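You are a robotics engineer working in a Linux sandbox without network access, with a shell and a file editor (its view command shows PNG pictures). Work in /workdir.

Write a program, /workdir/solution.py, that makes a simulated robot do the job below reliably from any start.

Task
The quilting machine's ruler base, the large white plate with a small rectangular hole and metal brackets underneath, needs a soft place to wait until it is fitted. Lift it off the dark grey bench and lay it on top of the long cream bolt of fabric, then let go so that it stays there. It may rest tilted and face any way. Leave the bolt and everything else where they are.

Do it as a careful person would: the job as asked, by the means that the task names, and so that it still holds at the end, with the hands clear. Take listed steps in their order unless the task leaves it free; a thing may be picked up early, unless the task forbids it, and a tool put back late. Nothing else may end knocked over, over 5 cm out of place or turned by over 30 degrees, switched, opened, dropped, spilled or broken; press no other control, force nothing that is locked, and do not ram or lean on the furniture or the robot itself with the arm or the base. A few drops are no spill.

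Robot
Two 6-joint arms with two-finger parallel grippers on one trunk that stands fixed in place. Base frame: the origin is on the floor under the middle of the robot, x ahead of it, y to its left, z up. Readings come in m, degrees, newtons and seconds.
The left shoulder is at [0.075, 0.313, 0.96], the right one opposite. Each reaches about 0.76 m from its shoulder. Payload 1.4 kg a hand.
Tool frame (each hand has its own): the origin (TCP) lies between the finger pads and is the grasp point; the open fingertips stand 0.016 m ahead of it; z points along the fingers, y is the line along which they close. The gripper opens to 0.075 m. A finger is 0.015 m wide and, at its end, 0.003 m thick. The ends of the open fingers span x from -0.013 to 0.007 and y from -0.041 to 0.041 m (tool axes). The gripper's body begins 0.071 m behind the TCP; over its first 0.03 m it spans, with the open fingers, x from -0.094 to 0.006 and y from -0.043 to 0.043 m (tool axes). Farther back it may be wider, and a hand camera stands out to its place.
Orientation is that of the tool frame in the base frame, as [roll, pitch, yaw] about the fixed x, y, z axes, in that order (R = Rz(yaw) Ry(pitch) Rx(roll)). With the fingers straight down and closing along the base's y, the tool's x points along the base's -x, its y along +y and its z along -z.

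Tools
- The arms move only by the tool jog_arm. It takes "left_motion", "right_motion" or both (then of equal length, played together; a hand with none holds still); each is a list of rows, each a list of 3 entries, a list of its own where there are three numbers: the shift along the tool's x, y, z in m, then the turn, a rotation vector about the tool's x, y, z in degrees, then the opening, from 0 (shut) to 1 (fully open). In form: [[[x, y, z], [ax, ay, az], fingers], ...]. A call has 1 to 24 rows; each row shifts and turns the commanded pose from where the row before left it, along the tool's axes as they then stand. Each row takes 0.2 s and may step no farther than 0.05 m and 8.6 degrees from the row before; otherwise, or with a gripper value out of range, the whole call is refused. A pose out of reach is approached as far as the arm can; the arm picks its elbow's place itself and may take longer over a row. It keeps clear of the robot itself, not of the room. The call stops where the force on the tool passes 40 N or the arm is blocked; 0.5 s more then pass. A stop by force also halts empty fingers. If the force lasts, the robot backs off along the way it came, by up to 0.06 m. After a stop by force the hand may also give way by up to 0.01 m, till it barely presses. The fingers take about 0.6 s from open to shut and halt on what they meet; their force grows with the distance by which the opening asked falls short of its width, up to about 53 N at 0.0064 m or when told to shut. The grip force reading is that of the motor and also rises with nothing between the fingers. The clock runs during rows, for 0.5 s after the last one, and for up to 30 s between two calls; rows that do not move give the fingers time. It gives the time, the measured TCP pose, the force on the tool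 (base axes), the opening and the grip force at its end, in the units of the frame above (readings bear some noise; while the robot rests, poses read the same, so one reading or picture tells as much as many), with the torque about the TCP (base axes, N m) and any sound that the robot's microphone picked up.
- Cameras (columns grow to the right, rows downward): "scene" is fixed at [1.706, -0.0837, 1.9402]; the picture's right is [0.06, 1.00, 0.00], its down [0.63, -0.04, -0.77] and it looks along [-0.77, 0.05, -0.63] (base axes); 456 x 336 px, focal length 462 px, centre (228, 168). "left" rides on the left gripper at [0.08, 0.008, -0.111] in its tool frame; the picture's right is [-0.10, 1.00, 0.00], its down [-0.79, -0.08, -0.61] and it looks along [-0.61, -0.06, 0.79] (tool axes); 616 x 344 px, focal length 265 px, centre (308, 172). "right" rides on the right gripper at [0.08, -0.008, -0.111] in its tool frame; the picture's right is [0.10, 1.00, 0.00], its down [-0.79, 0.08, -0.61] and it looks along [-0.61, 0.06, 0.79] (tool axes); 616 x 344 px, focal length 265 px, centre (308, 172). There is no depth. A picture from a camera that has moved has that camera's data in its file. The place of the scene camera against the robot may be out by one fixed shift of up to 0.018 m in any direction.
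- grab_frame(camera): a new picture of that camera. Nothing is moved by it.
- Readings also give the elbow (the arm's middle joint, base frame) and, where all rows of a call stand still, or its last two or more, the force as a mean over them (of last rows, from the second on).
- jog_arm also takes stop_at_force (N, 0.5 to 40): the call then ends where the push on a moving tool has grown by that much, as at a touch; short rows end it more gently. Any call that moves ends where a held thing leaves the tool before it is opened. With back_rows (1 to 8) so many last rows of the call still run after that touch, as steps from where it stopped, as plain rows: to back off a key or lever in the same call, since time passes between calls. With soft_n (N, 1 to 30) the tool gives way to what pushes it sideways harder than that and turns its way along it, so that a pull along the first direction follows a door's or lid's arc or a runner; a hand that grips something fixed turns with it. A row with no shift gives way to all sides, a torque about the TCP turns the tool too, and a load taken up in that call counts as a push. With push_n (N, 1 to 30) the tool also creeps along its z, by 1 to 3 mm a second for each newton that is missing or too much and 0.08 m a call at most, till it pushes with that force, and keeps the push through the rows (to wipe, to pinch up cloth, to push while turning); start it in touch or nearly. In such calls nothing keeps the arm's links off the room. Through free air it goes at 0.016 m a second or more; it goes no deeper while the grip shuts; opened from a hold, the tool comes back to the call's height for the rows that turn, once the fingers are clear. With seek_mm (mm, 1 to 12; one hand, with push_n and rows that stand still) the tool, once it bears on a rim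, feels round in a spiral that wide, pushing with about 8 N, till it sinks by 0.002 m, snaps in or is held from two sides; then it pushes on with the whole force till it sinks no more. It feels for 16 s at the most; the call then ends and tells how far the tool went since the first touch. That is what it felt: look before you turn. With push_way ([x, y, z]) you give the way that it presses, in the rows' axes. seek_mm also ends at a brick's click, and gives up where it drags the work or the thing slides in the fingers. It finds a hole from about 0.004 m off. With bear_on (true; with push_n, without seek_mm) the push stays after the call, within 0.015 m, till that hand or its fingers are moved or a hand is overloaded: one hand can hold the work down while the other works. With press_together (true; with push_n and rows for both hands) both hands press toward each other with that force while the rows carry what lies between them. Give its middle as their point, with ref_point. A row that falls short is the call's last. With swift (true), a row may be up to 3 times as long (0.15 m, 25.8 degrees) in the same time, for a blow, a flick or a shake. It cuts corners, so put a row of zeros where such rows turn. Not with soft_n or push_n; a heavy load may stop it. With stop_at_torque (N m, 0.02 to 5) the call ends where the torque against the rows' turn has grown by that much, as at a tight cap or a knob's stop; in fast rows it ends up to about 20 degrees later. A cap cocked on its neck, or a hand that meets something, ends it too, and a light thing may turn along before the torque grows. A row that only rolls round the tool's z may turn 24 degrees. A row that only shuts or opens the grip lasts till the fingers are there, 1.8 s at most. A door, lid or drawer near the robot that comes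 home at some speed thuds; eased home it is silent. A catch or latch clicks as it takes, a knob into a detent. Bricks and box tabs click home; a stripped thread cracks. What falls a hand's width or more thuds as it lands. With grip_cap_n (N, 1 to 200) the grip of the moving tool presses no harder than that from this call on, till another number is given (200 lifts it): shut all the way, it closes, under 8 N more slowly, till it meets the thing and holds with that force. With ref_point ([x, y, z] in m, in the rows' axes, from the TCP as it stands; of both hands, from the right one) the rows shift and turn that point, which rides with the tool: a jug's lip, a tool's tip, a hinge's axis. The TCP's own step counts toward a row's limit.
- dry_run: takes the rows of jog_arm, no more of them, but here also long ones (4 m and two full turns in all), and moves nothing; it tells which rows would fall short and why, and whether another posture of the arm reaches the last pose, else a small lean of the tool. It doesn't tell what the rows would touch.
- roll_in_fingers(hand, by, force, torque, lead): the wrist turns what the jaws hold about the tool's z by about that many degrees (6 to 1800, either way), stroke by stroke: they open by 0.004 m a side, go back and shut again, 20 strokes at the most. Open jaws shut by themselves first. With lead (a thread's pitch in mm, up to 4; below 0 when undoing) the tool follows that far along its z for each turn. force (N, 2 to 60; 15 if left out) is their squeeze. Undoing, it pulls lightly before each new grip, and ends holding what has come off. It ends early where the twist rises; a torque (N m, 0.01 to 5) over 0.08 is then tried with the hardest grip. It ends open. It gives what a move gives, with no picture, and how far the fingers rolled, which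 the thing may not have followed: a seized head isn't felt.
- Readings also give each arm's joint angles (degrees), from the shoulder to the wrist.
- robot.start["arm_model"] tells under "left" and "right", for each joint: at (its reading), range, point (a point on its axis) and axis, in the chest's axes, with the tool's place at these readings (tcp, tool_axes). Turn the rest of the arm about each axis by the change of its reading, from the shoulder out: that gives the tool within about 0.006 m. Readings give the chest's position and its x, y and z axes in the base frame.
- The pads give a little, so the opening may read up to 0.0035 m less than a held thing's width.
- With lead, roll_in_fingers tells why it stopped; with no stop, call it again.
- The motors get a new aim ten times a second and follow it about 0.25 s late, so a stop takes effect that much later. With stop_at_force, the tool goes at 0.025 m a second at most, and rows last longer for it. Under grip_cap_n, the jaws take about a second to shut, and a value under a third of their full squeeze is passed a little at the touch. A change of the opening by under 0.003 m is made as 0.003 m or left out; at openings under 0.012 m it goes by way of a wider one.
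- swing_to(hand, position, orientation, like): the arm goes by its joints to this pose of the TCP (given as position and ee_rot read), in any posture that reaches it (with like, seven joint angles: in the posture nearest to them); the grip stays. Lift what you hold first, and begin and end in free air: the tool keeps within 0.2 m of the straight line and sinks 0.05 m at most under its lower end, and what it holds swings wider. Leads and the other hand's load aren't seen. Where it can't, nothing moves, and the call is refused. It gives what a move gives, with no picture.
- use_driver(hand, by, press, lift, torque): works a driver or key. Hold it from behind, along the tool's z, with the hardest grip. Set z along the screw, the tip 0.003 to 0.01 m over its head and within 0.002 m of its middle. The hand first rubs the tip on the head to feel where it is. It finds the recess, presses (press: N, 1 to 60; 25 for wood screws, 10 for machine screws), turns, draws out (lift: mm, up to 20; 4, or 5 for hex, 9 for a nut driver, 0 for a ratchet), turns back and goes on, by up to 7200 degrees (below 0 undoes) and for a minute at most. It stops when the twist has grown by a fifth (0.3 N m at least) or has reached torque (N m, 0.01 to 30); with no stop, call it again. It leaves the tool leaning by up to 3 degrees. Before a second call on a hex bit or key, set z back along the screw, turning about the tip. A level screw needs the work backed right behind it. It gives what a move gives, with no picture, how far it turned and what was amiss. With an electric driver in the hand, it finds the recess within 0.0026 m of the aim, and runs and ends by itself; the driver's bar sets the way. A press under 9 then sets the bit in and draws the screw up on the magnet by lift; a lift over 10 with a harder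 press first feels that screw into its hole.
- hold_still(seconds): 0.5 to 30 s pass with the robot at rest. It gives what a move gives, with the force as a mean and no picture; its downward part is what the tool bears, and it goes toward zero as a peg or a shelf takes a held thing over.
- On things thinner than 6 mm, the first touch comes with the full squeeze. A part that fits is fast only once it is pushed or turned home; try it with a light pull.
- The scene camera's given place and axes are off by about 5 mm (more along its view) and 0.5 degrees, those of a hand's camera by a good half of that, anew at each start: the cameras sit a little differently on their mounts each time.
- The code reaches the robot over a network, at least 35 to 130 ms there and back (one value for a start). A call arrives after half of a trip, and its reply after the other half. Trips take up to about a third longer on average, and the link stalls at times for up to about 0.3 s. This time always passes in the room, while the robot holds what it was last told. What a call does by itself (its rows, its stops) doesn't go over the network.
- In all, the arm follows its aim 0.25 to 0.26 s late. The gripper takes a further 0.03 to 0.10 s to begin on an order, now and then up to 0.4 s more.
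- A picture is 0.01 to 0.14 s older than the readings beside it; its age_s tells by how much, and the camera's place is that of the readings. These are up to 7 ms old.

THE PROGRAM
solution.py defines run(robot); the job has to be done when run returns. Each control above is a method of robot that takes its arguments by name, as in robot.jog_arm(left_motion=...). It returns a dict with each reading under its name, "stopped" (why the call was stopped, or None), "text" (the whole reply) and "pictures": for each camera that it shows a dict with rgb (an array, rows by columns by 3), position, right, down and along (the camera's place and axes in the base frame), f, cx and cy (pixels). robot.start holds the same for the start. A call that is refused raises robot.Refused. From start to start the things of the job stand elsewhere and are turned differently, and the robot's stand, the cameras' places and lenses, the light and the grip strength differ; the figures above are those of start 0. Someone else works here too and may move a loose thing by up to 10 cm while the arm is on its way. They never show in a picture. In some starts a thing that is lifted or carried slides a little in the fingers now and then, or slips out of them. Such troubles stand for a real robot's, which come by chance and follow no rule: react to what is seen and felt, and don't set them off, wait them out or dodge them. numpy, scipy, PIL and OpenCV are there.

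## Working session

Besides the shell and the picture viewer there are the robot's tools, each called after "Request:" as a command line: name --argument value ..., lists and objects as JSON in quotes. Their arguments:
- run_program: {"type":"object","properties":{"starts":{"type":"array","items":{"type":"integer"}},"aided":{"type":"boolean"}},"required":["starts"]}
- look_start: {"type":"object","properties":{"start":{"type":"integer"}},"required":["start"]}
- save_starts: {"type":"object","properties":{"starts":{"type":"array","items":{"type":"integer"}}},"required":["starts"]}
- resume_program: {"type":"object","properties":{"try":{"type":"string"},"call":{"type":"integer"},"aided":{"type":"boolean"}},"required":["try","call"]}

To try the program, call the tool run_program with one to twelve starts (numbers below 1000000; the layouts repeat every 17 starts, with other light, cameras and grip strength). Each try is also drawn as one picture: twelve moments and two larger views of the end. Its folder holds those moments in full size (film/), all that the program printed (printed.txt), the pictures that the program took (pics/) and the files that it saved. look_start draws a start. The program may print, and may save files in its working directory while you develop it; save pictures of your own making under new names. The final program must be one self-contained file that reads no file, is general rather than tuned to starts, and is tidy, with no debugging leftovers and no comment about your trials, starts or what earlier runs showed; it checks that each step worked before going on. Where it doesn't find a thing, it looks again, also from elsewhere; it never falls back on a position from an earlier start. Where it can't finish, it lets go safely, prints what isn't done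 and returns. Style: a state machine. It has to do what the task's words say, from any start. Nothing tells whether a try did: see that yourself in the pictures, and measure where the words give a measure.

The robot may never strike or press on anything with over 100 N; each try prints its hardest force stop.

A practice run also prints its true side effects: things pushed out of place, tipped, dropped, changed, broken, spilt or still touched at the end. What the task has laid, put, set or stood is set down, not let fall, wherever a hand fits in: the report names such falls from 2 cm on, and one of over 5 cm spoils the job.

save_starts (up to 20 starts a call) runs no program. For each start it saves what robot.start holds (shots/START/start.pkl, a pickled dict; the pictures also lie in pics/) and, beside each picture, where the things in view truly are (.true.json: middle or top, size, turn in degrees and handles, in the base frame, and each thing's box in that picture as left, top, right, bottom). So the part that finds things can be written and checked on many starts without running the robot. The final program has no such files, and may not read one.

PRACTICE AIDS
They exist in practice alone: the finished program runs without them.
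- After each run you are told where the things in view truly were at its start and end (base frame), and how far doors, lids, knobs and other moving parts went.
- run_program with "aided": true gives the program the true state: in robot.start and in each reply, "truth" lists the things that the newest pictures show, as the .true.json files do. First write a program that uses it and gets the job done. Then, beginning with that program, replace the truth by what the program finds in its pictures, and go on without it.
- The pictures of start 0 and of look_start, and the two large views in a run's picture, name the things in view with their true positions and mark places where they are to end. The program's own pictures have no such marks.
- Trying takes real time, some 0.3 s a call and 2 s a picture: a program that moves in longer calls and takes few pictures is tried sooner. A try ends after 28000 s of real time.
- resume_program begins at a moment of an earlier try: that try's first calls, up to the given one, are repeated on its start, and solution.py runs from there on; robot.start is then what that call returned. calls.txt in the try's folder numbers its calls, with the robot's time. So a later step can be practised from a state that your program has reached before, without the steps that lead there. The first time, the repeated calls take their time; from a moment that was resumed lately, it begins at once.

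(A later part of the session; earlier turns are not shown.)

```bash
cd /workdir && ls dev && cat dev/build.sh && wc -l dev/p*.py dev/debug.py && cat dev/p1_geom.py dev/p2_plan.py
```

```text
base.py
brief.py
build.sh
debug.py
exp1.py
exp2.py
kin0.py
m0.png
m1.png
mont.py
p1_geom.py
p2_plan.py
p3_old.py
p3_see.py
p4_run.py
pnp0.py
s.png
sheet.py
summ.py
t1.py
tplan.py
tsee.py
twatch.py
#!/bin/sh
cd /workdir
cat dev/p1_geom.py dev/p2_plan.py dev/p3_see.py dev/p4_run.py > solution.py
[ "$1" = final ] || cat dev/debug.py >> solution.py
python3 -c "import ast;ast.parse(open('solution.py').read())"
  271 dev/p1_geom.py
  248 dev/p2_plan.py
  260 dev/p3_old.py
  319 dev/p3_see.py
  443 dev/p4_run.py
   34 dev/pnp0.py
   90 dev/debug.py
 1665 total
"""Lift the ruler base off the bench and lay it on the bolt of fabric.

The plate stands tilted on its low edge and on the clamp rod under its middle.
One hand takes it by the rim, carries it low and sets it down in the same
attitude, sloping along the bolt, so that rod and low edge both lie on cloth.
"""
import contextlib
import copy
import itertools
from collections import namedtuple

import cv2
import numpy as np
from scipy.spatial.transform import Rotation

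# The things (m, degrees). Plate frame: origin in the middle of the top face,
# x along the long side, y toward the edge that stands high, z out of the top.
BENCH_Z = 0.945
BENCH_FRONT = 0.395
BOLT_HALF = np.array([0.28, 0.095])
BOLT_HEIGHT = 0.045
BOLT_TOP = BENCH_Z + BOLT_HEIGHT
PLATE_HALF = np.array([0.175, 0.1425])
PLATE_THICK = 0.008
PLATE_ROUND = 0.015
HOLE_HALF = np.array([0.032, 0.025])
PLATE_WEIGHT = 10.0
REST_TILT = 25.2
REST_HEIGHT = 0.0675
MASS_CENTRE = np.array([0.0, 0.005, -0.01])
BRACKET_MID, BRACKET_HALF = np.array([-0.005, 0.03, -0.045]), np.array([0.06, 0.058, 0.04])
ROD_ENDS = np.array([[-0.055, 0.03, -0.086], [0.05, 0.03, -0.086]])

# The arms. Joint vectors leave out the third, fixed joint of the readings.
HANDS = ("left", "right")
SIDE = {"left": 1.0, "right": -1.0}
JOINT_LOW = np.array([-148.0, -88.0, 14.0, -88.0, 2.0, -118.0])
JOINT_HIGH = np.array([173.0, 118.0, 175.0, 88.0, 178.0, 118.0])
STIFFNESS = np.array([80.0, 80.0, 80.0, 11.0, 11.0, 11.0])
UPPER_ARM, FOREARM, WRIST_LINK = 0.264, np.array([0.245, 0.0, 0.06]), 0.074
WRIST_TO_TCP = np.array([0.044, 0.0, 0.1663])
FLANGE_TO_TOOL = np.array([[0.0, 0.0, 1.0], [0.0, 1.0, 0.0], [-1.0, 0.0, 0.0]])
FULL_WIDTH = 0.075


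# ---------------------------------------------------------------- geometry

def turn(axis, degrees):
    """Rotation matrices about axis 0, 1 or 2, for one angle or an array of them."""
    a = np.radians(np.asarray(degrees, float))
    i, j = (axis + 1) % 3, (axis + 2) % 3
    R = np.zeros(a.shape + (3, 3))
    R[..., axis, axis] = 1.0
    R[..., i, i] = R[..., j, j] = np.cos(a)
    R[..., j, i], R[..., i, j] = np.sin(a), -np.sin(a)
    return R


def pose(R, p):
    R, p = np.asarray(R, float), np.asarray(p, float)
    T = np.zeros(np.broadcast_shapes(R.shape[:-2], p.shape[:-1]) + (4, 4))
    T[..., :3, :3], T[..., :3, 3], T[..., 3, 3] = R, p, 1.0
    return T


def shift(x, y, z):
    return pose(np.eye(3), np.stack(np.broadcast_arrays(x, y, z), -1))


def inverse(T):
    Rt = np.swapaxes(T[..., :3, :3], -1, -2)
    return pose(Rt, -(Rt @ T[..., :3, 3:])[..., 0])


def carry_points(T, points):
    return points @ np.swapaxes(T[..., :3, :3], -1, -2) + T[..., None, :3, 3]


def nudged(T, step):
    """T moved by step[:3] and turned about its own origin by step[3:] (base axes, radians)."""
    return pose(Rotation.from_rotvec(step[..., 3:]).as_matrix() @ T[:3, :3], T[:3, 3] + step[..., :3])


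def difference(T, T0):
    """The step that nudges T0 into T."""
    return np.r_[T[:3, 3] - T0[:3, 3], Rotation.from_matrix(T[:3, :3] @ T0[:3, :3].T).as_rotvec()]


def apart(T, T0):
    """Distance (m) and angle (degrees) between two poses."""
    d = difference(T, T0)
    return np.linalg.norm(d[:3]), np.degrees(np.linalg.norm(d[3:]))


def grid(*axes):
    """Every combination of the values, one flat array for each axis."""
    return [a.ravel() for a in np.meshgrid(*axes)]


def wrap(degrees):
    return (degrees + 180.0) % 360.0 - 180.0


def heading(T):
    return np.degrees(np.arctan2(T[..., 1, 0], T[..., 0, 0]))


def tilt(T):
    return np.degrees(np.arccos(np.clip(T[..., 2, 2], -1, 1)))


def box_gap(points, half):
    """Signed distance of points from a box about the origin."""
    d = np.abs(points) - half
    return np.linalg.norm(np.maximum(d, 0), axis=-1) + np.minimum(d.max(-1), 0)


def segment_gap(points, a, b):
    t = np.clip(((points - a) * (b - a)).sum(-1) / ((b - a) ** 2).sum(-1), 0, 1)
    return np.linalg.norm(points - a - t[..., None] * (b - a), axis=-1)


def rim_gap(xy):
    """Signed distance from the plate's outline, in its plane."""
    return box_gap(xy, PLATE_HALF - PLATE_ROUND) - PLATE_ROUND


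def resting(x, y, yaw, surface):
    """Pose of the plate as it stands on a level surface."""
    return pose(turn(2, yaw) @ turn(0, REST_TILT), np.stack(np.broadcast_arrays(x, y, surface + REST_HEIGHT), -1))


def plate_hull():
    """Points on the plate's underside and on the bracket that may touch something."""
    xs, ys = np.linspace(-1, 1, 7) * (PLATE_HALF[0] - 0.004), np.linspace(-1, 1, 6) * (PLATE_HALF[1] - 0.002)
    under = [[x, y, -PLATE_THICK] for x in xs for y in ys]
    tabs = [[x, 0.085, -0.062] for x in (-0.04, 0.04)]
    return np.vstack([under, tabs, ROD_ENDS, ROD_ENDS.mean(0)])


PLATE_HULL = plate_hull()


# -------------------------------------------------------------- kinematics

def arm_base(hand):
    return np.array([0.06, 0.3 * SIDE[hand], 0.96])


def forward(hand, q):
    """Tool pose, and a point on and the axis of each joint, for joint vectors q."""
    q, s = np.asarray(q, float), SIDE[hand]
    R1 = turn(2, -s * q[..., 0])
    R2 = R1 @ turn(1, q[..., 1])
    R3 = R2 @ turn(1, q[..., 2] - 90)
    R4 = R3 @ turn(1, q[..., 3])
    R5 = R4 @ turn(2, s * (q[..., 4] - 90))
    R = R5 @ turn(0, -s * q[..., 5]) @ FLANGE_TO_TOOL
    shoulder = arm_base(hand) + 0.02 * R1[..., 0]
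    elbow = shoulder + UPPER_ARM * R2[..., 2]
    bend = elbow + R3 @ FOREARM
    wrist = bend + WRIST_LINK * R4[..., 0]
    points = np.stack([shoulder - 0.02 * R1[..., 0], shoulder, elbow, bend, wrist, wrist], -2)
    axes = np.stack([-s * R1[..., 2], R1[..., 1], R1[..., 1], R1[..., 1], s * R4[..., 2], -s * R5[..., 0]], -2)
    return pose(R, wrist + R @ WRIST_TO_TCP), points, axes


def joints_for(hand, T):
    """Joint vectors that give the tool poses T; nan where a pose is too far."""
    s, R = SIDE[hand], T[..., :3, :3]
    w = T[..., :3, 3] - R @ WRIST_TO_TCP - arm_base(hand)
    azimuth = np.degrees(np.arctan2(w[..., 1], w[..., 0]))
    M = turn(2, -azimuth) @ R @ FLANGE_TO_TOOL.T
    pitch = np.arctan2(-M[..., 2, 0], M[..., 0, 0])
    r = np.hypot(w[..., 0], w[..., 1]) - 0.02 - WRIST_LINK * np.cos(pitch)
    z = w[..., 2] + WRIST_LINK * np.sin(pitch)
    d, fore = np.hypot(r, z), np.linalg.norm(FOREARM)
    with np.errstate(invalid="ignore"):
        shoulder = np.arctan2(r, z) - np.arccos((d * d + UPPER_ARM ** 2 - fore ** 2) / (2 * d * UPPER_ARM))
        elbow = np.arccos((d * d - UPPER_ARM ** 2 - fore ** 2) / (2 * fore * UPPER_ARM))
    elbow = elbow + np.arctan2(FOREARM[2], FOREARM[0])
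    return np.stack([-s * azimuth, np.degrees(shoulder), np.degrees(elbow),
                     wrap(np.degrees(pitch - shoulder - elbow) + 90),
                     90 + s * np.degrees(np.arcsin(np.clip(M[..., 1, 0], -1, 1))),
                     -s * np.degrees(np.arctan2(-M[..., 1, 2], M[..., 1, 1]))], -1)


def wrist_reach(q):
    """How far the wrist is in front of the arm's upright axis. Close to that axis a jog loses its way."""
    upper, fore, link = np.moveaxis(np.radians(np.cumsum(q[..., 1:4], -1)), -1, 0)
    return 0.02 + UPPER_ARM * np.sin(upper) + FOREARM[0] * np.sin(fore) - FOREARM[2] * np.cos(fore) + WRIST_LINK * np.sin(link)


def joint_room(q):
    """Degrees to the nearest joint limit; very negative where there is no solution."""
    return np.nan_to_num(np.minimum(q - JOINT_LOW, JOINT_HIGH - q).min(-1), nan=-90.0)


def sag(hand, q, grip):
    """Degrees by which the soft joints give under the plate; grip is the tool's pose on the plate."""
    T, points, axes = forward(hand, q)
    centre = carry_points(T @ inverse(grip), MASS_CENTRE[None])
    torque = (np.cross(centre - points, [0, 0, -PLATE_WEIGHT]) * axes).sum(-1)
    return np.degrees(torque / STIFFNESS)


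# Balls (x, y, z, radius in the tool frame) that cover a hand behind its fingers.
HAND_BALLS = np.array(
    [[x, y, -0.086, 0.018] for x in (-0.078, -0.044, -0.01) for y in (-0.03, 0.03)]
    + [[-0.044, 0, z, 0.038] for z in (-0.125, -0.165)]
    + [[0.035, 0, -0.12, 0.018], [0.085, 0, -0.115, 0.026]])


def finger_balls(width):
    side = [[-0.003, 0.002, 0.012, 0.005], [-0.01, 0.005, -0.02, 0.01], [-0.025, 0.012, -0.055, 0.016]]
    return np.array([[x, s * (width / 2 + y), z, r] for x, y, z, r in side for s in (-1, 1)])


def arm_balls(hand, q, width):
    """Centres and radii of balls that cover fingers (the first six), hand, wrist and forearm."""
    T, points, axes = forward(hand, q)
    balls = np.vstack([finger_balls(width), HAND_BALLS])
    elbow, bend, wrist = points[..., 2, :], points[..., 3, :], points[..., 4, :]
    links = [wrist + 0.055 * SIDE[hand] * axes[..., 4, :], bend] + [elbow + t * (bend - elbow) for t in (0, 0.33, 0.66)]
    centres = np.concatenate([carry_points(T, balls[:, :3]), np.stack(links, -2)], -2)
    return centres, np.r_[balls[:, 3], 0.035, 0.045, 0.045, 0.035, 0.035]


def whole_arm(hand, q):
    """The balls of an arm with open fingers, closed up along the forearm and down to the shoulder."""
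    centres, radii = arm_balls(hand, q, FULL_WIDTH)
    shoulder, elbow, bend = np.moveaxis(forward(hand, q)[1][..., 1:4, :], -2, 0)
    more = [elbow + t * (end - elbow) for end in (shoulder, bend) for t in (0.17, 0.33, 0.5, 0.67, 0.83)]
    return np.concatenate([centres, np.stack(more, -2)], -2), np.r_[radii, [0.04] * len(more)]


def balls_gap(centres, radii, others, other_radii):
    """Least distance between each set of balls and one other set."""
    squares = (centres ** 2).sum(-1)[..., None] + (others ** 2).sum(-1) - 2 * centres @ others.T
    return (np.sqrt(np.maximum(squares, 0)) - radii[:, None] - other_radii).min((-1, -2))


def bolt_gap(points, bolt):
    local = carry_points(inverse(bolt), points) - [0, 0, BOLT_HEIGHT / 2]
    return box_gap(local, np.r_[BOLT_HALF, BOLT_HEIGHT / 2])


def plate_gap(points, plate):
    local = carry_points(inverse(plate), points)
    sheet = np.hypot(np.maximum(rim_gap(local[..., :2]), 0), local[..., 2] + PLATE_THICK / 2) - PLATE_THICK / 2
    return np.minimum(sheet, box_gap(local - BRACKET_MID, BRACKET_HALF))


def trunk_gap(points):
    """Distance from the trunk's beam and post, and from the arms' feet."""
    gaps = [box_gap(points - [0.04, 0, 0.87], [0.1, 0.42, 0.05]),
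            np.hypot(points[..., 0], points[..., 1]) - 0.035]
    gaps += [segment_gap(points, arm_base(h) - [0, 0, 0.05], arm_base(h)) - 0.055 for h in HANDS]
    return np.min(gaps, 0)


def room_gap(hand, q, bolt, width):
    """Least distance of the arm from the bench, the bolt, the trunk and its own upper arm."""
    centres, radii = arm_balls(hand, q, width)
    gap = np.minimum(centres[..., 2] - BENCH_Z, trunk_gap(centres))
    if bolt is not None:
        gap = np.minimum(gap, bolt_gap(centres, bolt))
    points = forward(hand, q)[1]
    own = segment_gap(centres[..., :-3, :], points[..., 1:2, :], points[..., 2:3, :]) - 0.04 - radii[:-3]
    return np.nan_to_num(np.minimum((gap - radii).min(-1), own.min(-1)), nan=-1.0)


# ---------------------------------------------------------------- planning

OPEN_WIDTH = 0.06
BACK_OFF = 0.10
LOOK_HEIGHT = 0.09
CARRY_CLEARANCE = 0.035
RELAY_COST = 0.8

Plan = namedtuple("Plan", "cost hand grip goal on_bolt")


def make_grips():
    """Tool poses on the plate: fingers flat on its faces, pushed in deep, aimed near its centre of mass."""
    grips, costs = [], []
    reach = np.arange(0.24, 0.06, -0.002)
    pad = np.array([[x, 0, z] for x, z in ((0.006, 0.016), (-0.013, 0.016), (0.004, -0.03), (-0.022, -0.03))])
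    for direction, aside, up in itertools.product(range(-180, 180, 5), (-0.024, -0.012, 0, 0.012, 0.024), (1, -1)):
        z = turn(2, direction)[:, 0]
        y = np.array([0.0, 0.0, up])
        x = np.cross(y, z)
        middle = np.r_[MASS_CENTRE[:2], -PLATE_THICK / 2] + (aside + 0.008) * x
        T = pose(np.stack([x, y, z], 1), middle - reach[:, None] * z)
        body = rim_gap(carry_points(T, HAND_BALLS[:, :3])[..., :2]) - HAND_BALLS[:, 3]
        pads = carry_points(T, pad)[..., :2]
        free = (body.min(1) > 0.012) & (box_gap(pads - BRACKET_MID[:2], BRACKET_HALF[:2]).min(1) > 0.018)
        deepest = np.argmin(free) - 1
        cover = -rim_gap(pads[deepest]).max()
        if deepest >= 0 and cover > 0.002:
            grips.append(T[deepest])
            costs.append(8 * reach[deepest] + 15 * abs(aside) + 60 * max(0.014 - cover, 0))
    return np.array(grips), np.array(costs) - min(costs)


GRIPS, GRIP_COSTS = make_grips()


def shortfall(value, wanted, least):
    """0 where value is as wanted, 2 where it is the least that will do, infinite below that."""
    return np.where(value < least, np.inf, 2 * (np.maximum(wanted - value, 0) / (wanted - least)) ** 2.5)


def posture_cost(hand, T, bolt, grip=None):
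    """How badly the arm fits at the tool poses T; with a grip, as it bears the plate there."""
    q = joints_for(hand, T)
    room, cost = joint_room(q), np.full(q.shape[:-1], np.inf)
    ok = room > 1
    if ok.any():
        q, room = q[ok], room[ok]
        gap = room_gap(hand, q, bolt, OPEN_WIDTH if grip is None else PLATE_THICK)
        straight = q[..., 2] - JOINT_LOW[2]
        if grip is not None:
            grip = np.broadcast_to(grip, T.shape)[ok]
            room = np.minimum(room, joint_room(q - sag(hand, q, grip)))
            gap = np.minimum(gap, trunk_gap(carry_points(T[ok] @ inverse(grip), PLATE_HULL)).min(-1) - 0.02)
        cost[ok] = shortfall(room, 15, 1) + shortfall(straight, 46, 10) + shortfall(gap, 0.04, 0.003)
    return cost


def lookout(T, plate):
    """Where the hand stands to look at the plate before it takes it at T."""
    return pose(np.eye(3), LOOK_HEIGHT * plate[..., :3, 2]) @ T @ shift(0, 0, -BACK_OFF)


def bolt_goals(bolt):
    """Poses of the plate on the bolt, with a cost for lying askew or far from the middle."""
    end, skew, along = grid((0, 180), np.arange(-50, 51, 5), np.arange(-0.16, 0.161, 0.02))
    rod_along, foot_along = along - 0.063, along + 0.126 / np.cos(np.radians(np.minimum(np.abs(skew), 40)))
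    fits = (rod_along > -BOLT_HALF[0] + 0.075) & (foot_along < BOLT_HALF[0] - 0.03)
    frame = bolt @ pose(turn(2, end), np.zeros(3))
    goals = frame @ resting(along, -best_offset(skew), 90 - skew, BOLT_HEIGHT)
    return goals[fits], (1.5 * (np.abs(skew) / 45) ** 3 + (along / 0.12) ** 2)[fits]


def best_offset(skew):
    """How far the bolt's axis should pass beside the plate's middle to bear rod and low edge alike."""
    return 0.048 * np.sin(np.radians(skew))


def bench_goals(plate, bolt):
    """Poses of the plate on the free bench between where it is and the bolt."""
    x, y, yaw = grid(np.arange(0.46, 0.72, 0.04), np.arange(-0.2, 0.3, 0.04), np.arange(-90, 91, 15))
    goals = resting(x, y, yaw, BENCH_Z)
    hull = carry_points(goals, PLATE_HULL)
    feet = np.where(hull[..., 2] < BENCH_Z + 0.01, hull[..., 0], np.inf).min(-1)
    between = (y > bolt[1, 3]) & (y < max(plate[1, 3], 0.2))
    return goals[between & (bolt_gap(hull, bolt).min(-1) > 0.03) & (feet > BENCH_FRONT + 0.02)]


def carry_path(hand, start, goal, count):
    """Plate poses from start to goal that sweep round the arm's base."""
    t = np.linspace(0, 1, count)
    base = arm_base(hand)
    a, b = start[:3, 3] - base, goal[:3, 3] - base
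    azimuth = np.degrees([np.arctan2(a[1], a[0]), np.arctan2(b[1], b[0])])
    first, last = (inverse(pose(turn(2, z), base)) @ T for z, T in zip(azimuth, (start, goal)))
    spin = wrap(heading(last) - heading(first))
    lean = difference(last, pose(turn(2, spin), np.zeros(3)) @ first)[3:]
    R = turn(2, (t - 1) * spin) @ Rotation.from_rotvec(t[:, None] * lean).as_matrix() @ turn(2, spin) @ first[:3, :3]
    local = pose(R, first[:3, 3] + t[:, None] * (last[:3, 3] - first[:3, 3]))
    return pose(turn(2, azimuth[0] + t * (azimuth[1] - azimuth[0])), base) @ local


def aloft(plate):
    """The plate's pose raised or lowered to just clear the top of the bolt."""
    lowest = carry_points(plate, PLATE_HULL)[..., 2].min(-1)
    return shift(0, 0, BOLT_TOP + CARRY_CLEARANCE - lowest) @ plate


def pick_costs(hand, plate, bolt, grips):
    T = plate @ grips
    return np.max([posture_cost(hand, T, bolt), posture_cost(hand, T @ shift(0, 0, -BACK_OFF), bolt),
                   posture_cost(hand, lookout(T, plate), bolt), posture_cost(hand, aloft(plate) @ grips, bolt, grips)], 0)


def place_costs(hand, goals, bolt, grips):
    T = goals @ grips
    return np.max([posture_cost(hand, T, bolt), posture_cost(hand, T @ shift(0, 0, -BACK_OFF), bolt),
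                   posture_cost(hand, aloft(goals) @ grips, bolt, grips)], 0)


def best_move(hand, plate, bolt, grips, grip_costs, goals, goal_costs, on_bolt):
    """The cheapest pair of grip and goal between which the hand can carry the plate, or None."""
    if len(grips) == 0 or len(goals) == 0:
        return None
    costs = grip_costs[:, None] + goal_costs + place_costs(hand, goals[None], bolt, grips[:, None])
    best, least = None, np.inf
    for i, j in zip(*np.unravel_index(np.argsort(costs, axis=None)[:80], costs.shape)):
        if costs[i, j] >= least:
            break
        path = carry_path(hand, aloft(plate), aloft(goals[j]), 14)[1:]
        cost = float(costs[i, j] + posture_cost(hand, path @ grips[i], bolt, grips[i]).max())
        if cost < least:
            best, least = Plan(cost, hand, grips[i], goals[j], on_bolt), cost
    return best


def usable_grips(plate, bolt):
    """For each hand, the grips with which it can lift the plate, and their costs."""
    costs = {hand: GRIP_COSTS + pick_costs(hand, plate, bolt, GRIPS) for hand in HANDS}
    return {hand: (GRIPS[np.isfinite(c)], c[np.isfinite(c)]) for hand, c in costs.items() if np.isfinite(c).any()}


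def relay_goals(plate, bolt):
    """Places on the bench from which a hand, with a new grip, can reach the bolt, and their costs."""
    finals, final_costs = bolt_goals(bolt)
    goals = bench_goals(plate, bolt)
    onward = np.full(len(goals), np.inf)
    for hand in HANDS:
        costs = GRIP_COSTS + (final_costs + place_costs(hand, finals[None], bolt, GRIPS[:, None])).min(1)
        ok = np.isfinite(costs)
        picks = costs[ok] + pick_costs(hand, goals[:, None], bolt, GRIPS[ok][None])
        onward = np.minimum(onward, picks.min(1, initial=np.inf))
    return goals[np.isfinite(onward)], onward[np.isfinite(onward)]


def cheapest(plans):
    return min(filter(None, plans), key=lambda plan: plan.cost, default=None)


def make_plan(plate, bolt):
    """The best move onto the bolt or, where that is much harder, to a better place on the bench. Or None."""
    choices = usable_grips(plate, bolt)
    direct = cheapest(best_move(hand, plate, bolt, *choices[hand], *bolt_goals(bolt), True) for hand in choices)
    if not choices or direct and direct.cost < 3 * RELAY_COST:
        return direct
    goals, costs = relay_goals(plate, bolt)
    relays = [best_move(hand, plate, bolt, *choices[hand], goals, costs + RELAY_COST, False) for hand in choices]
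    return cheapest([direct, *relays])


def revise_plan(plan, grip, plate, bolt):
    """The plan for the grip as it now is, with a goal near the old one if that will do. Or None."""
    def stay_near(goals, costs, on_bolt):
        costs = costs + np.minimum(np.abs((goals - plan.goal) * [3, 3, 3, 20]).sum((1, 2)), 3.0) / (1 + 2 * on_bolt)
        return best_move(plan.hand, plate, bolt, grip[None], np.zeros(1), goals, costs, on_bolt)

    if plan.on_bolt:
        revised = stay_near(*bolt_goals(bolt), True) or stay_near(*relay_goals(plate, bolt), False)
        if revised:
            return revised
    return stay_near(bench_goals(plate, bolt), 0.0, False)


def coming_postures(plan, plate):
    """Joint vectors that the working arm will pass, or be told in order to bear the plate."""
    carrying = joints_for(plan.hand, carry_path(plan.hand, aloft(plate), aloft(plan.goal), 4) @ plan.grip)
    ends = np.array([lookout(plate @ plan.grip, plate), plan.goal @ plan.grip @ shift(0, 0, -BACK_OFF)])
    q = np.vstack([carrying, carrying - 1.3 * sag(plan.hand, carrying, plan.grip), joints_for(plan.hand, ends)])
    return q[np.isfinite(q).all(1)]


def levelled(plate):
    """The plate as it would stand on the bench where it is."""
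    return resting(*plate[:2, 3], heading(plate), BENCH_Z)


def straight_down(plate, bolt):
    """Where the plate meets the bench or the bolt when it is lowered in its resting attitude."""
    plate = levelled(plate)
    hull = carry_points(plate, PLATE_HULL)
    over_bolt = box_gap(carry_points(inverse(bolt), hull)[:, :2], BOLT_HALF) < 0
    return shift(0, 0, -(hull[:, 2] - np.where(over_bolt, BOLT_TOP, BENCH_Z)).min()) @ plate


def lies_on_bolt(plate, bolt):
    """Whether the bolt alone bears the plate: its middle is over the cloth and all of it is off the bench."""
    middle = carry_points(inverse(bolt) @ plate, MASS_CENTRE[None])[0]
    lowest = carry_points(plate, PLATE_HULL)[:, 2].min()
    return box_gap(middle[:2], BOLT_HALF) < -0.01 and BENCH_Z + 0.015 < lowest < BOLT_TOP + 0.02


def travel_gaps(hand, q, plate, bolt, other_arm):
    """Least distance of the empty arm from all that is known. Low flight over the bench counts as near."""
    centres, radii = arm_balls(hand, q, FULL_WIDTH)
    clutter = box_gap(centres - [0.75, 0, BENCH_Z], np.array([0.39, 1.0, 0.13])) - radii
    gaps = [room_gap(hand, q, bolt, FULL_WIDTH), np.maximum(clutter.min(-1), 0.03),
            balls_gap(centres, radii, *other_arm) - 0.03, wrist_reach(q) - 0.04]
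    if plate is not None:
        gaps.append((plate_gap(centres, plate) - radii).min(-1))
    return np.min(gaps, 0)


def route(start, goal, gaps, rng):
    """Corners of a way through joint space that keeps gaps(q) wide, or None."""
    least = min(gaps(start), gaps(goal), 0.025) - 0.005
    best = np.linspace(start, goal, 4)
    t = np.linspace(0, 1, 14, endpoint=False)[:, None]
    for spread in (30, 30, 15, 8):
        corners = np.repeat(best[None], 80, 0)
        noise = rng.normal(size=(80, 2, 6)) * np.linspace(0, spread, 80)[:, None, None]
        corners[:, 1:3] = np.clip(corners[:, 1:3] + noise, JOINT_LOW + 4, JOINT_HIGH - 4)
        legs = np.diff(corners, axis=1)
        gap = gaps(corners[:, :-1, None] + t * legs[:, :, None])
        nearness = (np.maximum(0.07 - gap, 0) / 0.03) ** 2
        cost = (np.linalg.norm(legs, axis=-1) * (1 + 2 * nearness.mean(-1))).sum(-1)
        k = np.argmin(cost + 1e5 * np.maximum(least - gap.min((1, 2)), 0))
        best, narrowest = corners[k], gap[k].min()
    return best if narrowest >= least else None


def high_postures(hand, rng):
    """Many joint vectors that hold the hand high up on its own side, and the tool's poses there."""
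    q = rng.uniform([-80, -50, 35, 0, 14, -106], [50, 45, 135, 80, 166, 106], (100000, 6))
    T = forward(hand, q)[0]
    x, y, z = (T[:, :3, 3] * [1, SIDE[hand], 1]).T
    ok = (x > 0.15) & (y > 0.15) & (y < 0.68) & (z > 1.22) & (T[:, 2, 2] < 0) & (wrist_reach(q) > 0.1)
    return q[ok], T[ok]
```

```bash
cd /workdir && cat dev/p3_see.py
```

```text
# -------------------------------------------------------------- perception

def slack(*values):
    """How far a pose may be off: x, y, z in m and the three turns in degrees."""
    return np.r_[values[:3], np.radians(values[3:])]


FREE = slack(0.05, 0.05, 0.05, 15, 15, 15)
FIXED = slack(0.002, 0.002, 0.002, 0.2, 0.2, 0.2)
ON_BENCH = slack(0.05, 0.05, 0.001, 0.3, 0.3, 15)
NEW_SCENE_CAMERA = slack(0.001, 0.001, 0.015, 0.3, 0.3, 0.1)
MOVED_HAND = slack(0.015, 0.015, 0.01, 4, 4, 4)
LIGHT = np.log(105.0) / 0.3

Thing = namedtuple("Thing", "shape pose slack")
Fit = namedtuple("Fit", "pose quality doubt")
Match = namedtuple("Match", "points normals places ease in_sight")
NOTHING = Fit(None, 0.0, 1.0)


def rounded_outline(half, radius, spacing):
    """Points round a rounded rectangle about the origin, and the outward normals there."""
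    points, normals = [], []
    for k in range(4):
        R = turn(2, 90 * k)
        a, b = half[k % 2], half[1 - k % 2] - radius
        run = np.linspace(-b, b, 2 * int(b / spacing) + 1)
        diagonal = np.array([1.0, 1.0, 0.0]) / np.sqrt(2)
        points += [R @ [a, t, 0] for t in run] + [R @ ([a - radius, b, 0] + radius * diagonal)]
        normals += [R[:, 0]] * len(run) + [R @ diagonal]
    return np.array(points), np.array(normals)


class Shape:
    """What a thing looks like: an even, light face inside a known outline."""

    def __init__(self, half, radius, level):
        self.rim, self.normals = rounded_outline(half, radius, 0.012)
        self.rim[:, 2] = level
        rim, normals = self.rim[::3], self.normals[::3]
        self.inside = np.vstack([rim - 0.022 * normals, rim[::3] * [0.5, 0.5, 1]])
        self.outside = rim + 0.024 * normals


class PlateShape(Shape):
    def __init__(self):
        super().__init__(PLATE_HALF, PLATE_ROUND, 0.0)
        rim, normals = rounded_outline(HOLE_HALF, 0.01, 0.007)
        straight = np.abs(normals).max(1) > 0.9
        self.rim, self.normals = np.vstack([self.rim, rim[straight]]), np.vstack([self.normals, -normals[straight]])
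        self.outside = np.vstack([self.outside, 0.4 * rim[::4]])

    def outline(self, eye):
        """The edge's points as they show from eye (thing's frame), and how vague each is."""
        half_wall = (((eye - self.rim) * self.normals).sum(1) > 0) * PLATE_THICK / 2
        return self.rim - np.outer(half_wall, [0, 0, 1]), half_wall


class BoltShape(Shape):
    ROUND = 0.021

    def __init__(self):
        super().__init__(BOLT_HALF, 0.025, BOLT_HEIGHT * 0.6)

    def outline(self, eye):
        core = self.rim - self.ROUND * self.normals
        core[:, 2] = BOLT_HEIGHT - self.ROUND
        angle = np.arctan2(eye[2] - core[:, 2], -((eye - core) * self.normals).sum(1))
        shaded = np.clip((angle - np.radians(60)) / np.radians(40), 0, 1)
        angle = np.minimum(angle, np.radians(80))[:, None]
        return core + self.ROUND * (np.sin(angle) * self.normals + np.cos(angle) * [0, 0, 1]), 0.015 * shaded


PLATE, BOLT = PlateShape(), BoltShape()


class View:
    """One picture, the pose of its camera's mount, and how near the known things are that block it."""

    def __init__(self, picture, mount=None):
        axes = np.stack([picture[k] for k in ("right", "down", "along")], 1)
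        told = pose(Rotation.from_matrix(axes).as_matrix(), picture["position"])
        self.mount = told if mount is None else mount
        self.on_mount = inverse(self.mount) @ told
        self.slack = FIXED
        self.f, self.centre = picture["f"], np.array([picture["cx"], picture["cy"]]) - 0.5
        self.rgb = cv2.GaussianBlur(np.asarray(picture["rgb"], np.float32), (0, 0), 0.7)
        soft = cv2.GaussianBlur(self.rgb, (0, 0), 0.8) + 8
        self.tone = np.stack([np.log(soft.mean(2)) / 0.3, np.log(soft[..., :2].mean(2) / soft[..., 2]) / 0.08], -1)
        self.blocked = np.full(self.rgb.shape[:2], np.inf, np.float32)

    @property
    def pose(self):
        return self.mount @ self.on_mount

    def remounted(self, mount):
        view = copy.copy(self)
        view.mount = mount
        return view

    def project(self, points):
        local = carry_points(inverse(self.pose), points)
        depth = np.maximum(local[..., 2], 1e-3)
        return self.centre + self.f * local[..., :2] / depth[..., None], depth

    def pixels(self, uv, depth):
        """Row and column of each point, and whether it is in plain sight."""
        size = np.array(self.blocked.shape[::-1])
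        at = np.clip(np.rint(uv), 0, size - 1).astype(int)
        index = at[..., 1], at[..., 0]
        return index, ((uv > 1) & (uv < size - 2)).all(-1) & (depth > 0.03) & (self.blocked[index] > depth)

    def block_balls(self, centres, radii):
        uv, depth = self.project(centres)
        for k in np.argsort(-depth):
            if depth[k] > 0.12:
                cv2.circle(self.blocked, [int(a) for a in uv[k]], int(self.f * radii[k] / depth[k]) + 1,
                           float(depth[k] - radii[k]), -1)

    def block_hull(self, points, margin):
        uv, depth = self.project(points)
        if (depth > 0.005).any():
            hull = cv2.convexHull(np.clip(uv[depth > 0.005], -5000, 5000).astype(np.int32))
            cv2.fillConvexPoly(self.blocked, hull, 0.0)
            cv2.polylines(self.blocked, [hull], True, 0.0, 2 * margin)

    def behind(self, plate):
        """The same view for things that lie lower than the plate, without what it hides or shades."""
        view = copy.copy(self)
        view.blocked = self.blocked.copy()
        points = carry_points(plate, np.vstack([PLATE.rim, PLATE_HULL]))
        view.block_hull(np.vstack([points, np.minimum(points, [np.inf, np.inf, BOLT_TOP])]), 3)
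        return view


def hand_parts(width):
    """Corner points of the two fingers and of the palm, in the tool frame."""
    finger = np.array([[0.007, 0, 0.016], [-0.013, 0, 0.016], [0.007, 0.004, 0.016], [0.007, 0, -0.07],
                       [-0.07, 0, -0.07], [0.007, 0.022, -0.055], [0.007, 0.022, -0.075]]) + [0, width / 2, 0]
    palm = np.array(list(itertools.product((-0.09, 0.008), (-0.047, 0.047), (-0.068, -0.12))))
    return finger, finger * [1, -1, 1], palm


def likeness(tone, reference):
    return 1 / (1 + ((tone - reference) ** 2).sum(-1) ** 2)


def face_scores(view, shape, poses):
    """How well each pose frames one even, light patch: up to 1, and 0 where nothing can be told."""
    inner, seen = view.pixels(*view.project(carry_points(poses, shape.inside)))
    outer, around = view.pixels(*view.project(carry_points(poses, shape.outside)))
    tone = view.tone[inner]
    light = seen & (tone[..., 0] > LIGHT)
    scores = -0.5 * seen.mean(-1)
    worth = light.sum(-1) > np.maximum(0.5 * seen.sum(-1), 4)
    if worth.any():
        tone, seen, around = tone[worth], seen[worth], around[worth]
        ranked = np.sort(np.where(light[worth][..., None], tone, np.inf), axis=1)
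        reference = ranked[np.arange(len(ranked)), light[worth].sum(-1) // 2][:, None]
        within = (seen * (2 * likeness(tone, reference) - 1)).mean(-1)
        beyond = (around * (1 - 3 * likeness(view.tone[outer[0][worth], outer[1][worth]], reference))).mean(-1)
        scores[worth] = 0.6 * within + 0.4 * beyond
    return scores


def match_edges(view, shape, T, length):
    """Finds the thing's edges within length (m) of its outline.

    For each point where there is one: the point (thing's frame), the normal in the picture,
    the edge's place along it and the miss to put up with. Also how many points were in sight.
    """
    eye = carry_points(inverse(T), view.pose[None, :3, 3])[0]
    local, vague = shape.outline(eye)
    points = carry_points(T, local)
    uv, depth = view.project(points)
    run = view.project(points + 0.002 * np.cross([0, 0, 1], shape.normals) @ T[:3, :3].T)[0] - uv
    run /= np.linalg.norm(run, axis=1, keepdims=True) + 1e-9
    normal = run[:, ::-1] * [-1, 1]
    reach = np.maximum(view.f * (length + vague) / np.maximum(depth, 0.25), 2.0)
    in_sight = view.pixels(uv, depth)[1].sum()
    inner, seen = view.pixels(*view.project(carry_points(T, shape.inside)))
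    tone = view.tone[inner]
    tone = tone[seen & (tone[:, 0] > LIGHT)]
    edge_on = eye[2] < 0.2 * np.linalg.norm(eye)
    if edge_on or len(tone) < 4:
        return Match(local[:0], normal[:0], reach[:0], reach[:0], 0 if edge_on else in_sight)

    steps = np.arange(-np.ceil(reach.max()) - 3, np.ceil(reach.max()) + 3.1, 0.5)
    line = uv[:, None] + steps[:, None] * normal[:, None]

    def sample(image, along=0.0):
        at = (line + along * run[:, None]).astype(np.float32)
        return cv2.remap(image, at[..., 0], at[..., 1], cv2.INTER_LINEAR, borderMode=cv2.BORDER_REPLICATE)

    like = likeness(sample(view.tone) * 0.7, np.median(tone, 0) * 0.7)
    colour = (sample(view.rgb, -1.5) + sample(view.rgb) + sample(view.rgb, 1.5)) / 3
    step = np.linalg.norm(colour[:, 8:-4] - colour[:, 4:-8], axis=-1)
    slant = np.linalg.norm(sample(view.rgb, 1.0) - sample(view.rgb, -1.0), axis=-1)[:, 6:-6]
    open_line = view.pixels(line, depth[:, None])[1]
    off = np.abs(steps[6:-6]) / reach[:, None]
    usable = open_line[:, :-12] & open_line[:, 12:] & (step > 18) & (step > 1.8 * slant) & (off <= 1)
    fall = np.clip(2 * (like[:, :-12] - like[:, 12:]), 0, 1) * like[:, :-12]
    response = usable * fall * np.sqrt(step) * (1 - 0.3 * off)
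    best = response.argmax(1)
    rows = np.arange(len(best))
    window = np.clip(best[:, None] + np.arange(-3, 4), 0, step.shape[1] - 1)
    weights = step[rows[:, None], window] ** 4 + 1e-6
    places = (uv * normal).sum(1) + (weights * steps[6:-6][window]).sum(1) / weights.sum(1)
    found = response[rows, best] > 1.0
    return Match(local[found], normal[found], places[found], reach[found], in_sight)


def edge_misses(view, T, match):
    """Misses of a match as shares of their reach, its points, and how each miss grows as its point moves."""
    points = carry_points(T, match.points)
    uv, depth = view.project(points)
    slope = np.c_[view.f * match.normals, -((uv - view.centre) * match.normals).sum(1)] / (depth * match.ease)[:, None]
    return ((uv * match.normals).sum(1) - match.places) / match.ease, points, slope @ view.pose[:3, :3].T


def adjust(views, things, lengths=(0.04, 0.03, 0.018, 0.01, 0.007)):
    """Fits things and cameras to the pictures, each within its slack. The plate, if there, comes first.

    Gives a fit for each thing and the views with their corrected mounts. A fit's quality is the share
    of the outline that lies on edges, less half of that which is in sight and doesn't. Its doubt is
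    the part of what is in sight that doesn't.
    """
    n = len(things)
    starts = [t.pose for t in things] + [v.mount for v in views]
    stiff = np.concatenate([x.slack for x in [*things, *views]]) ** -2.0
    poses = list(starts)
    for length in lengths:
        matches = {}
        for j, view in enumerate(views):
            for i, thing in enumerate(things):
                matches[i, j] = match_edges(view.behind(poses[0]) if i else view, thing.shape, poses[i], length)
        for scale in (0.8, 0.5, 0.35):
            H, g = np.diag(stiff), stiff * np.concatenate([difference(T, T0) for T, T0 in zip(poses, starts)])
            for (i, j), match in matches.items():
                misses, points, slope = edge_misses(views[j], poses[i], match)
                J = np.zeros((len(misses), len(poses), 6))
                for k, sign in ((i, 1), (n + j, -1)):
                    J[:, k] = sign * np.c_[slope, np.cross(points - poses[k][:3, 3], slope)]
                J = J.reshape(len(misses), len(stiff))
                w = 1 / (1 + (misses / scale) ** 2) ** 2 / (2.5 * scale) ** 2
                H, g = H + J.T @ (w[:, None] * J), g + J.T @ (w * misses)
            poses = [nudged(T, step) for T, step in zip(poses, -np.linalg.solve(H, g).reshape(-1, 6))]
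            views = [view.remounted(mount) for view, mount in zip(views, poses[n:])]
    hits, lacks = np.zeros((2, n, len(views)))
    for (i, j), match in matches.items():
        count = (np.abs(edge_misses(views[j], poses[i], match)[0]) < 0.55).sum()
        hits[i, j], lacks[i, j] = np.array([count, max(match.in_sight - count, 0)]) / len(things[i].shape.rim)
    shares = hits - 0.5 * lacks
    quality = (shares.max(1) + shares.sum(1)) / 2
    doubt = (lacks.sum(1) + 0.05) / (hits.sum(1) + lacks.sum(1) + 0.05)
    return [Fit(*values) for values in zip(poses[:n], quality, doubt)], views


def better(*fits):
    return max(fits, key=lambda fit: fit.quality)


def best_guesses(scores, poses, count):
    """The poses with the highest scores, no two of them alike."""
    scores = scores.copy()
    for _ in range(count):
        k = scores.argmax()
        if scores[k] < 0.05:
            return
        yield poses[k]
        near = np.linalg.norm(poses[:, :3, 3] - poses[k, :3, 3], axis=1) < 0.035
        scores[near & ((poses[:, :3, :3] * poses[k, :3, :3]).sum((1, 2)) > 2.9)] = -1


def search(views, shape, guesses, leeway, plate=None):
    """The best fit that any of the guesses leads to. With plate, the thing may lie under it."""
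    above = [] if plate is None else [Thing(PLATE, plate, FIXED)]
    parts = np.array_split(guesses, len(guesses) // 4000 + 1)
    scores = sum(np.concatenate([face_scores(view, shape, part) for part in parts])
                 for view in (v if plate is None else v.behind(plate) for v in views))
    return better(NOTHING, *(adjust(views, above + [Thing(shape, T, leeway)])[0][-1]
                             for T in best_guesses(scores, guesses, 5)))


def align(view, things):
    """Finds how the hand truly stands from how the known things show in its camera's view."""
    turns = np.radians(np.stack(grid(*[np.arange(-8, 8.1, 2)] * 3), 1))
    mounts = nudged(view.mount, np.c_[np.zeros_like(turns), turns])
    shown = view.mount @ inverse(mounts)
    scores = sum(face_scores(view, thing.shape, shown @ thing.pose) for thing in things)
    results = [adjust([view.remounted(mounts[k])], things) for k in np.argsort(-scores)[:4]]
    fits, (view,) = max(results, key=lambda result: sum(fit.quality for fit in result[0]))
    return max(fit.quality for fit in fits), view


def bench_grid(yaws):
    return grid(np.arange(0.36, 1.0, 0.025), np.arange(-0.5, 0.56, 0.025), yaws)


def poses_near(T):
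    """Where a plate may be that has slid in the fingers, tipped or fallen a short way."""
    aside = np.arange(-0.06, 0.061, 0.03)
    *moves, roll, pitch, yaw = grid(aside, aside, aside[:-1], (-20, -10, 0, 10, 20), (-14, 0, 14), np.arange(-30, 31, 10))
    return shift(*moves) @ T @ pose(turn(2, yaw) @ turn(1, pitch) @ turn(0, roll), np.zeros(3))


def lying_plates(surface):
    return resting(*bench_grid(np.arange(-180, 180, 12)), surface)


def lying_bolts(last=None):
    """Poses of the bolt anywhere on the bench, or as far from the last one as it may have been pushed."""
    x, y, yaw = bench_grid(np.arange(-90, 90, 6))
    poses = pose(turn(2, yaw), np.c_[x, y, np.full_like(x, BENCH_Z)])
    if last is None:
        return poses
    return poses[(np.hypot(x - last[0, 3], y - last[1, 3]) < 0.15) & (np.abs(wrap(2 * (yaw - heading(last)))) < 80)]
```

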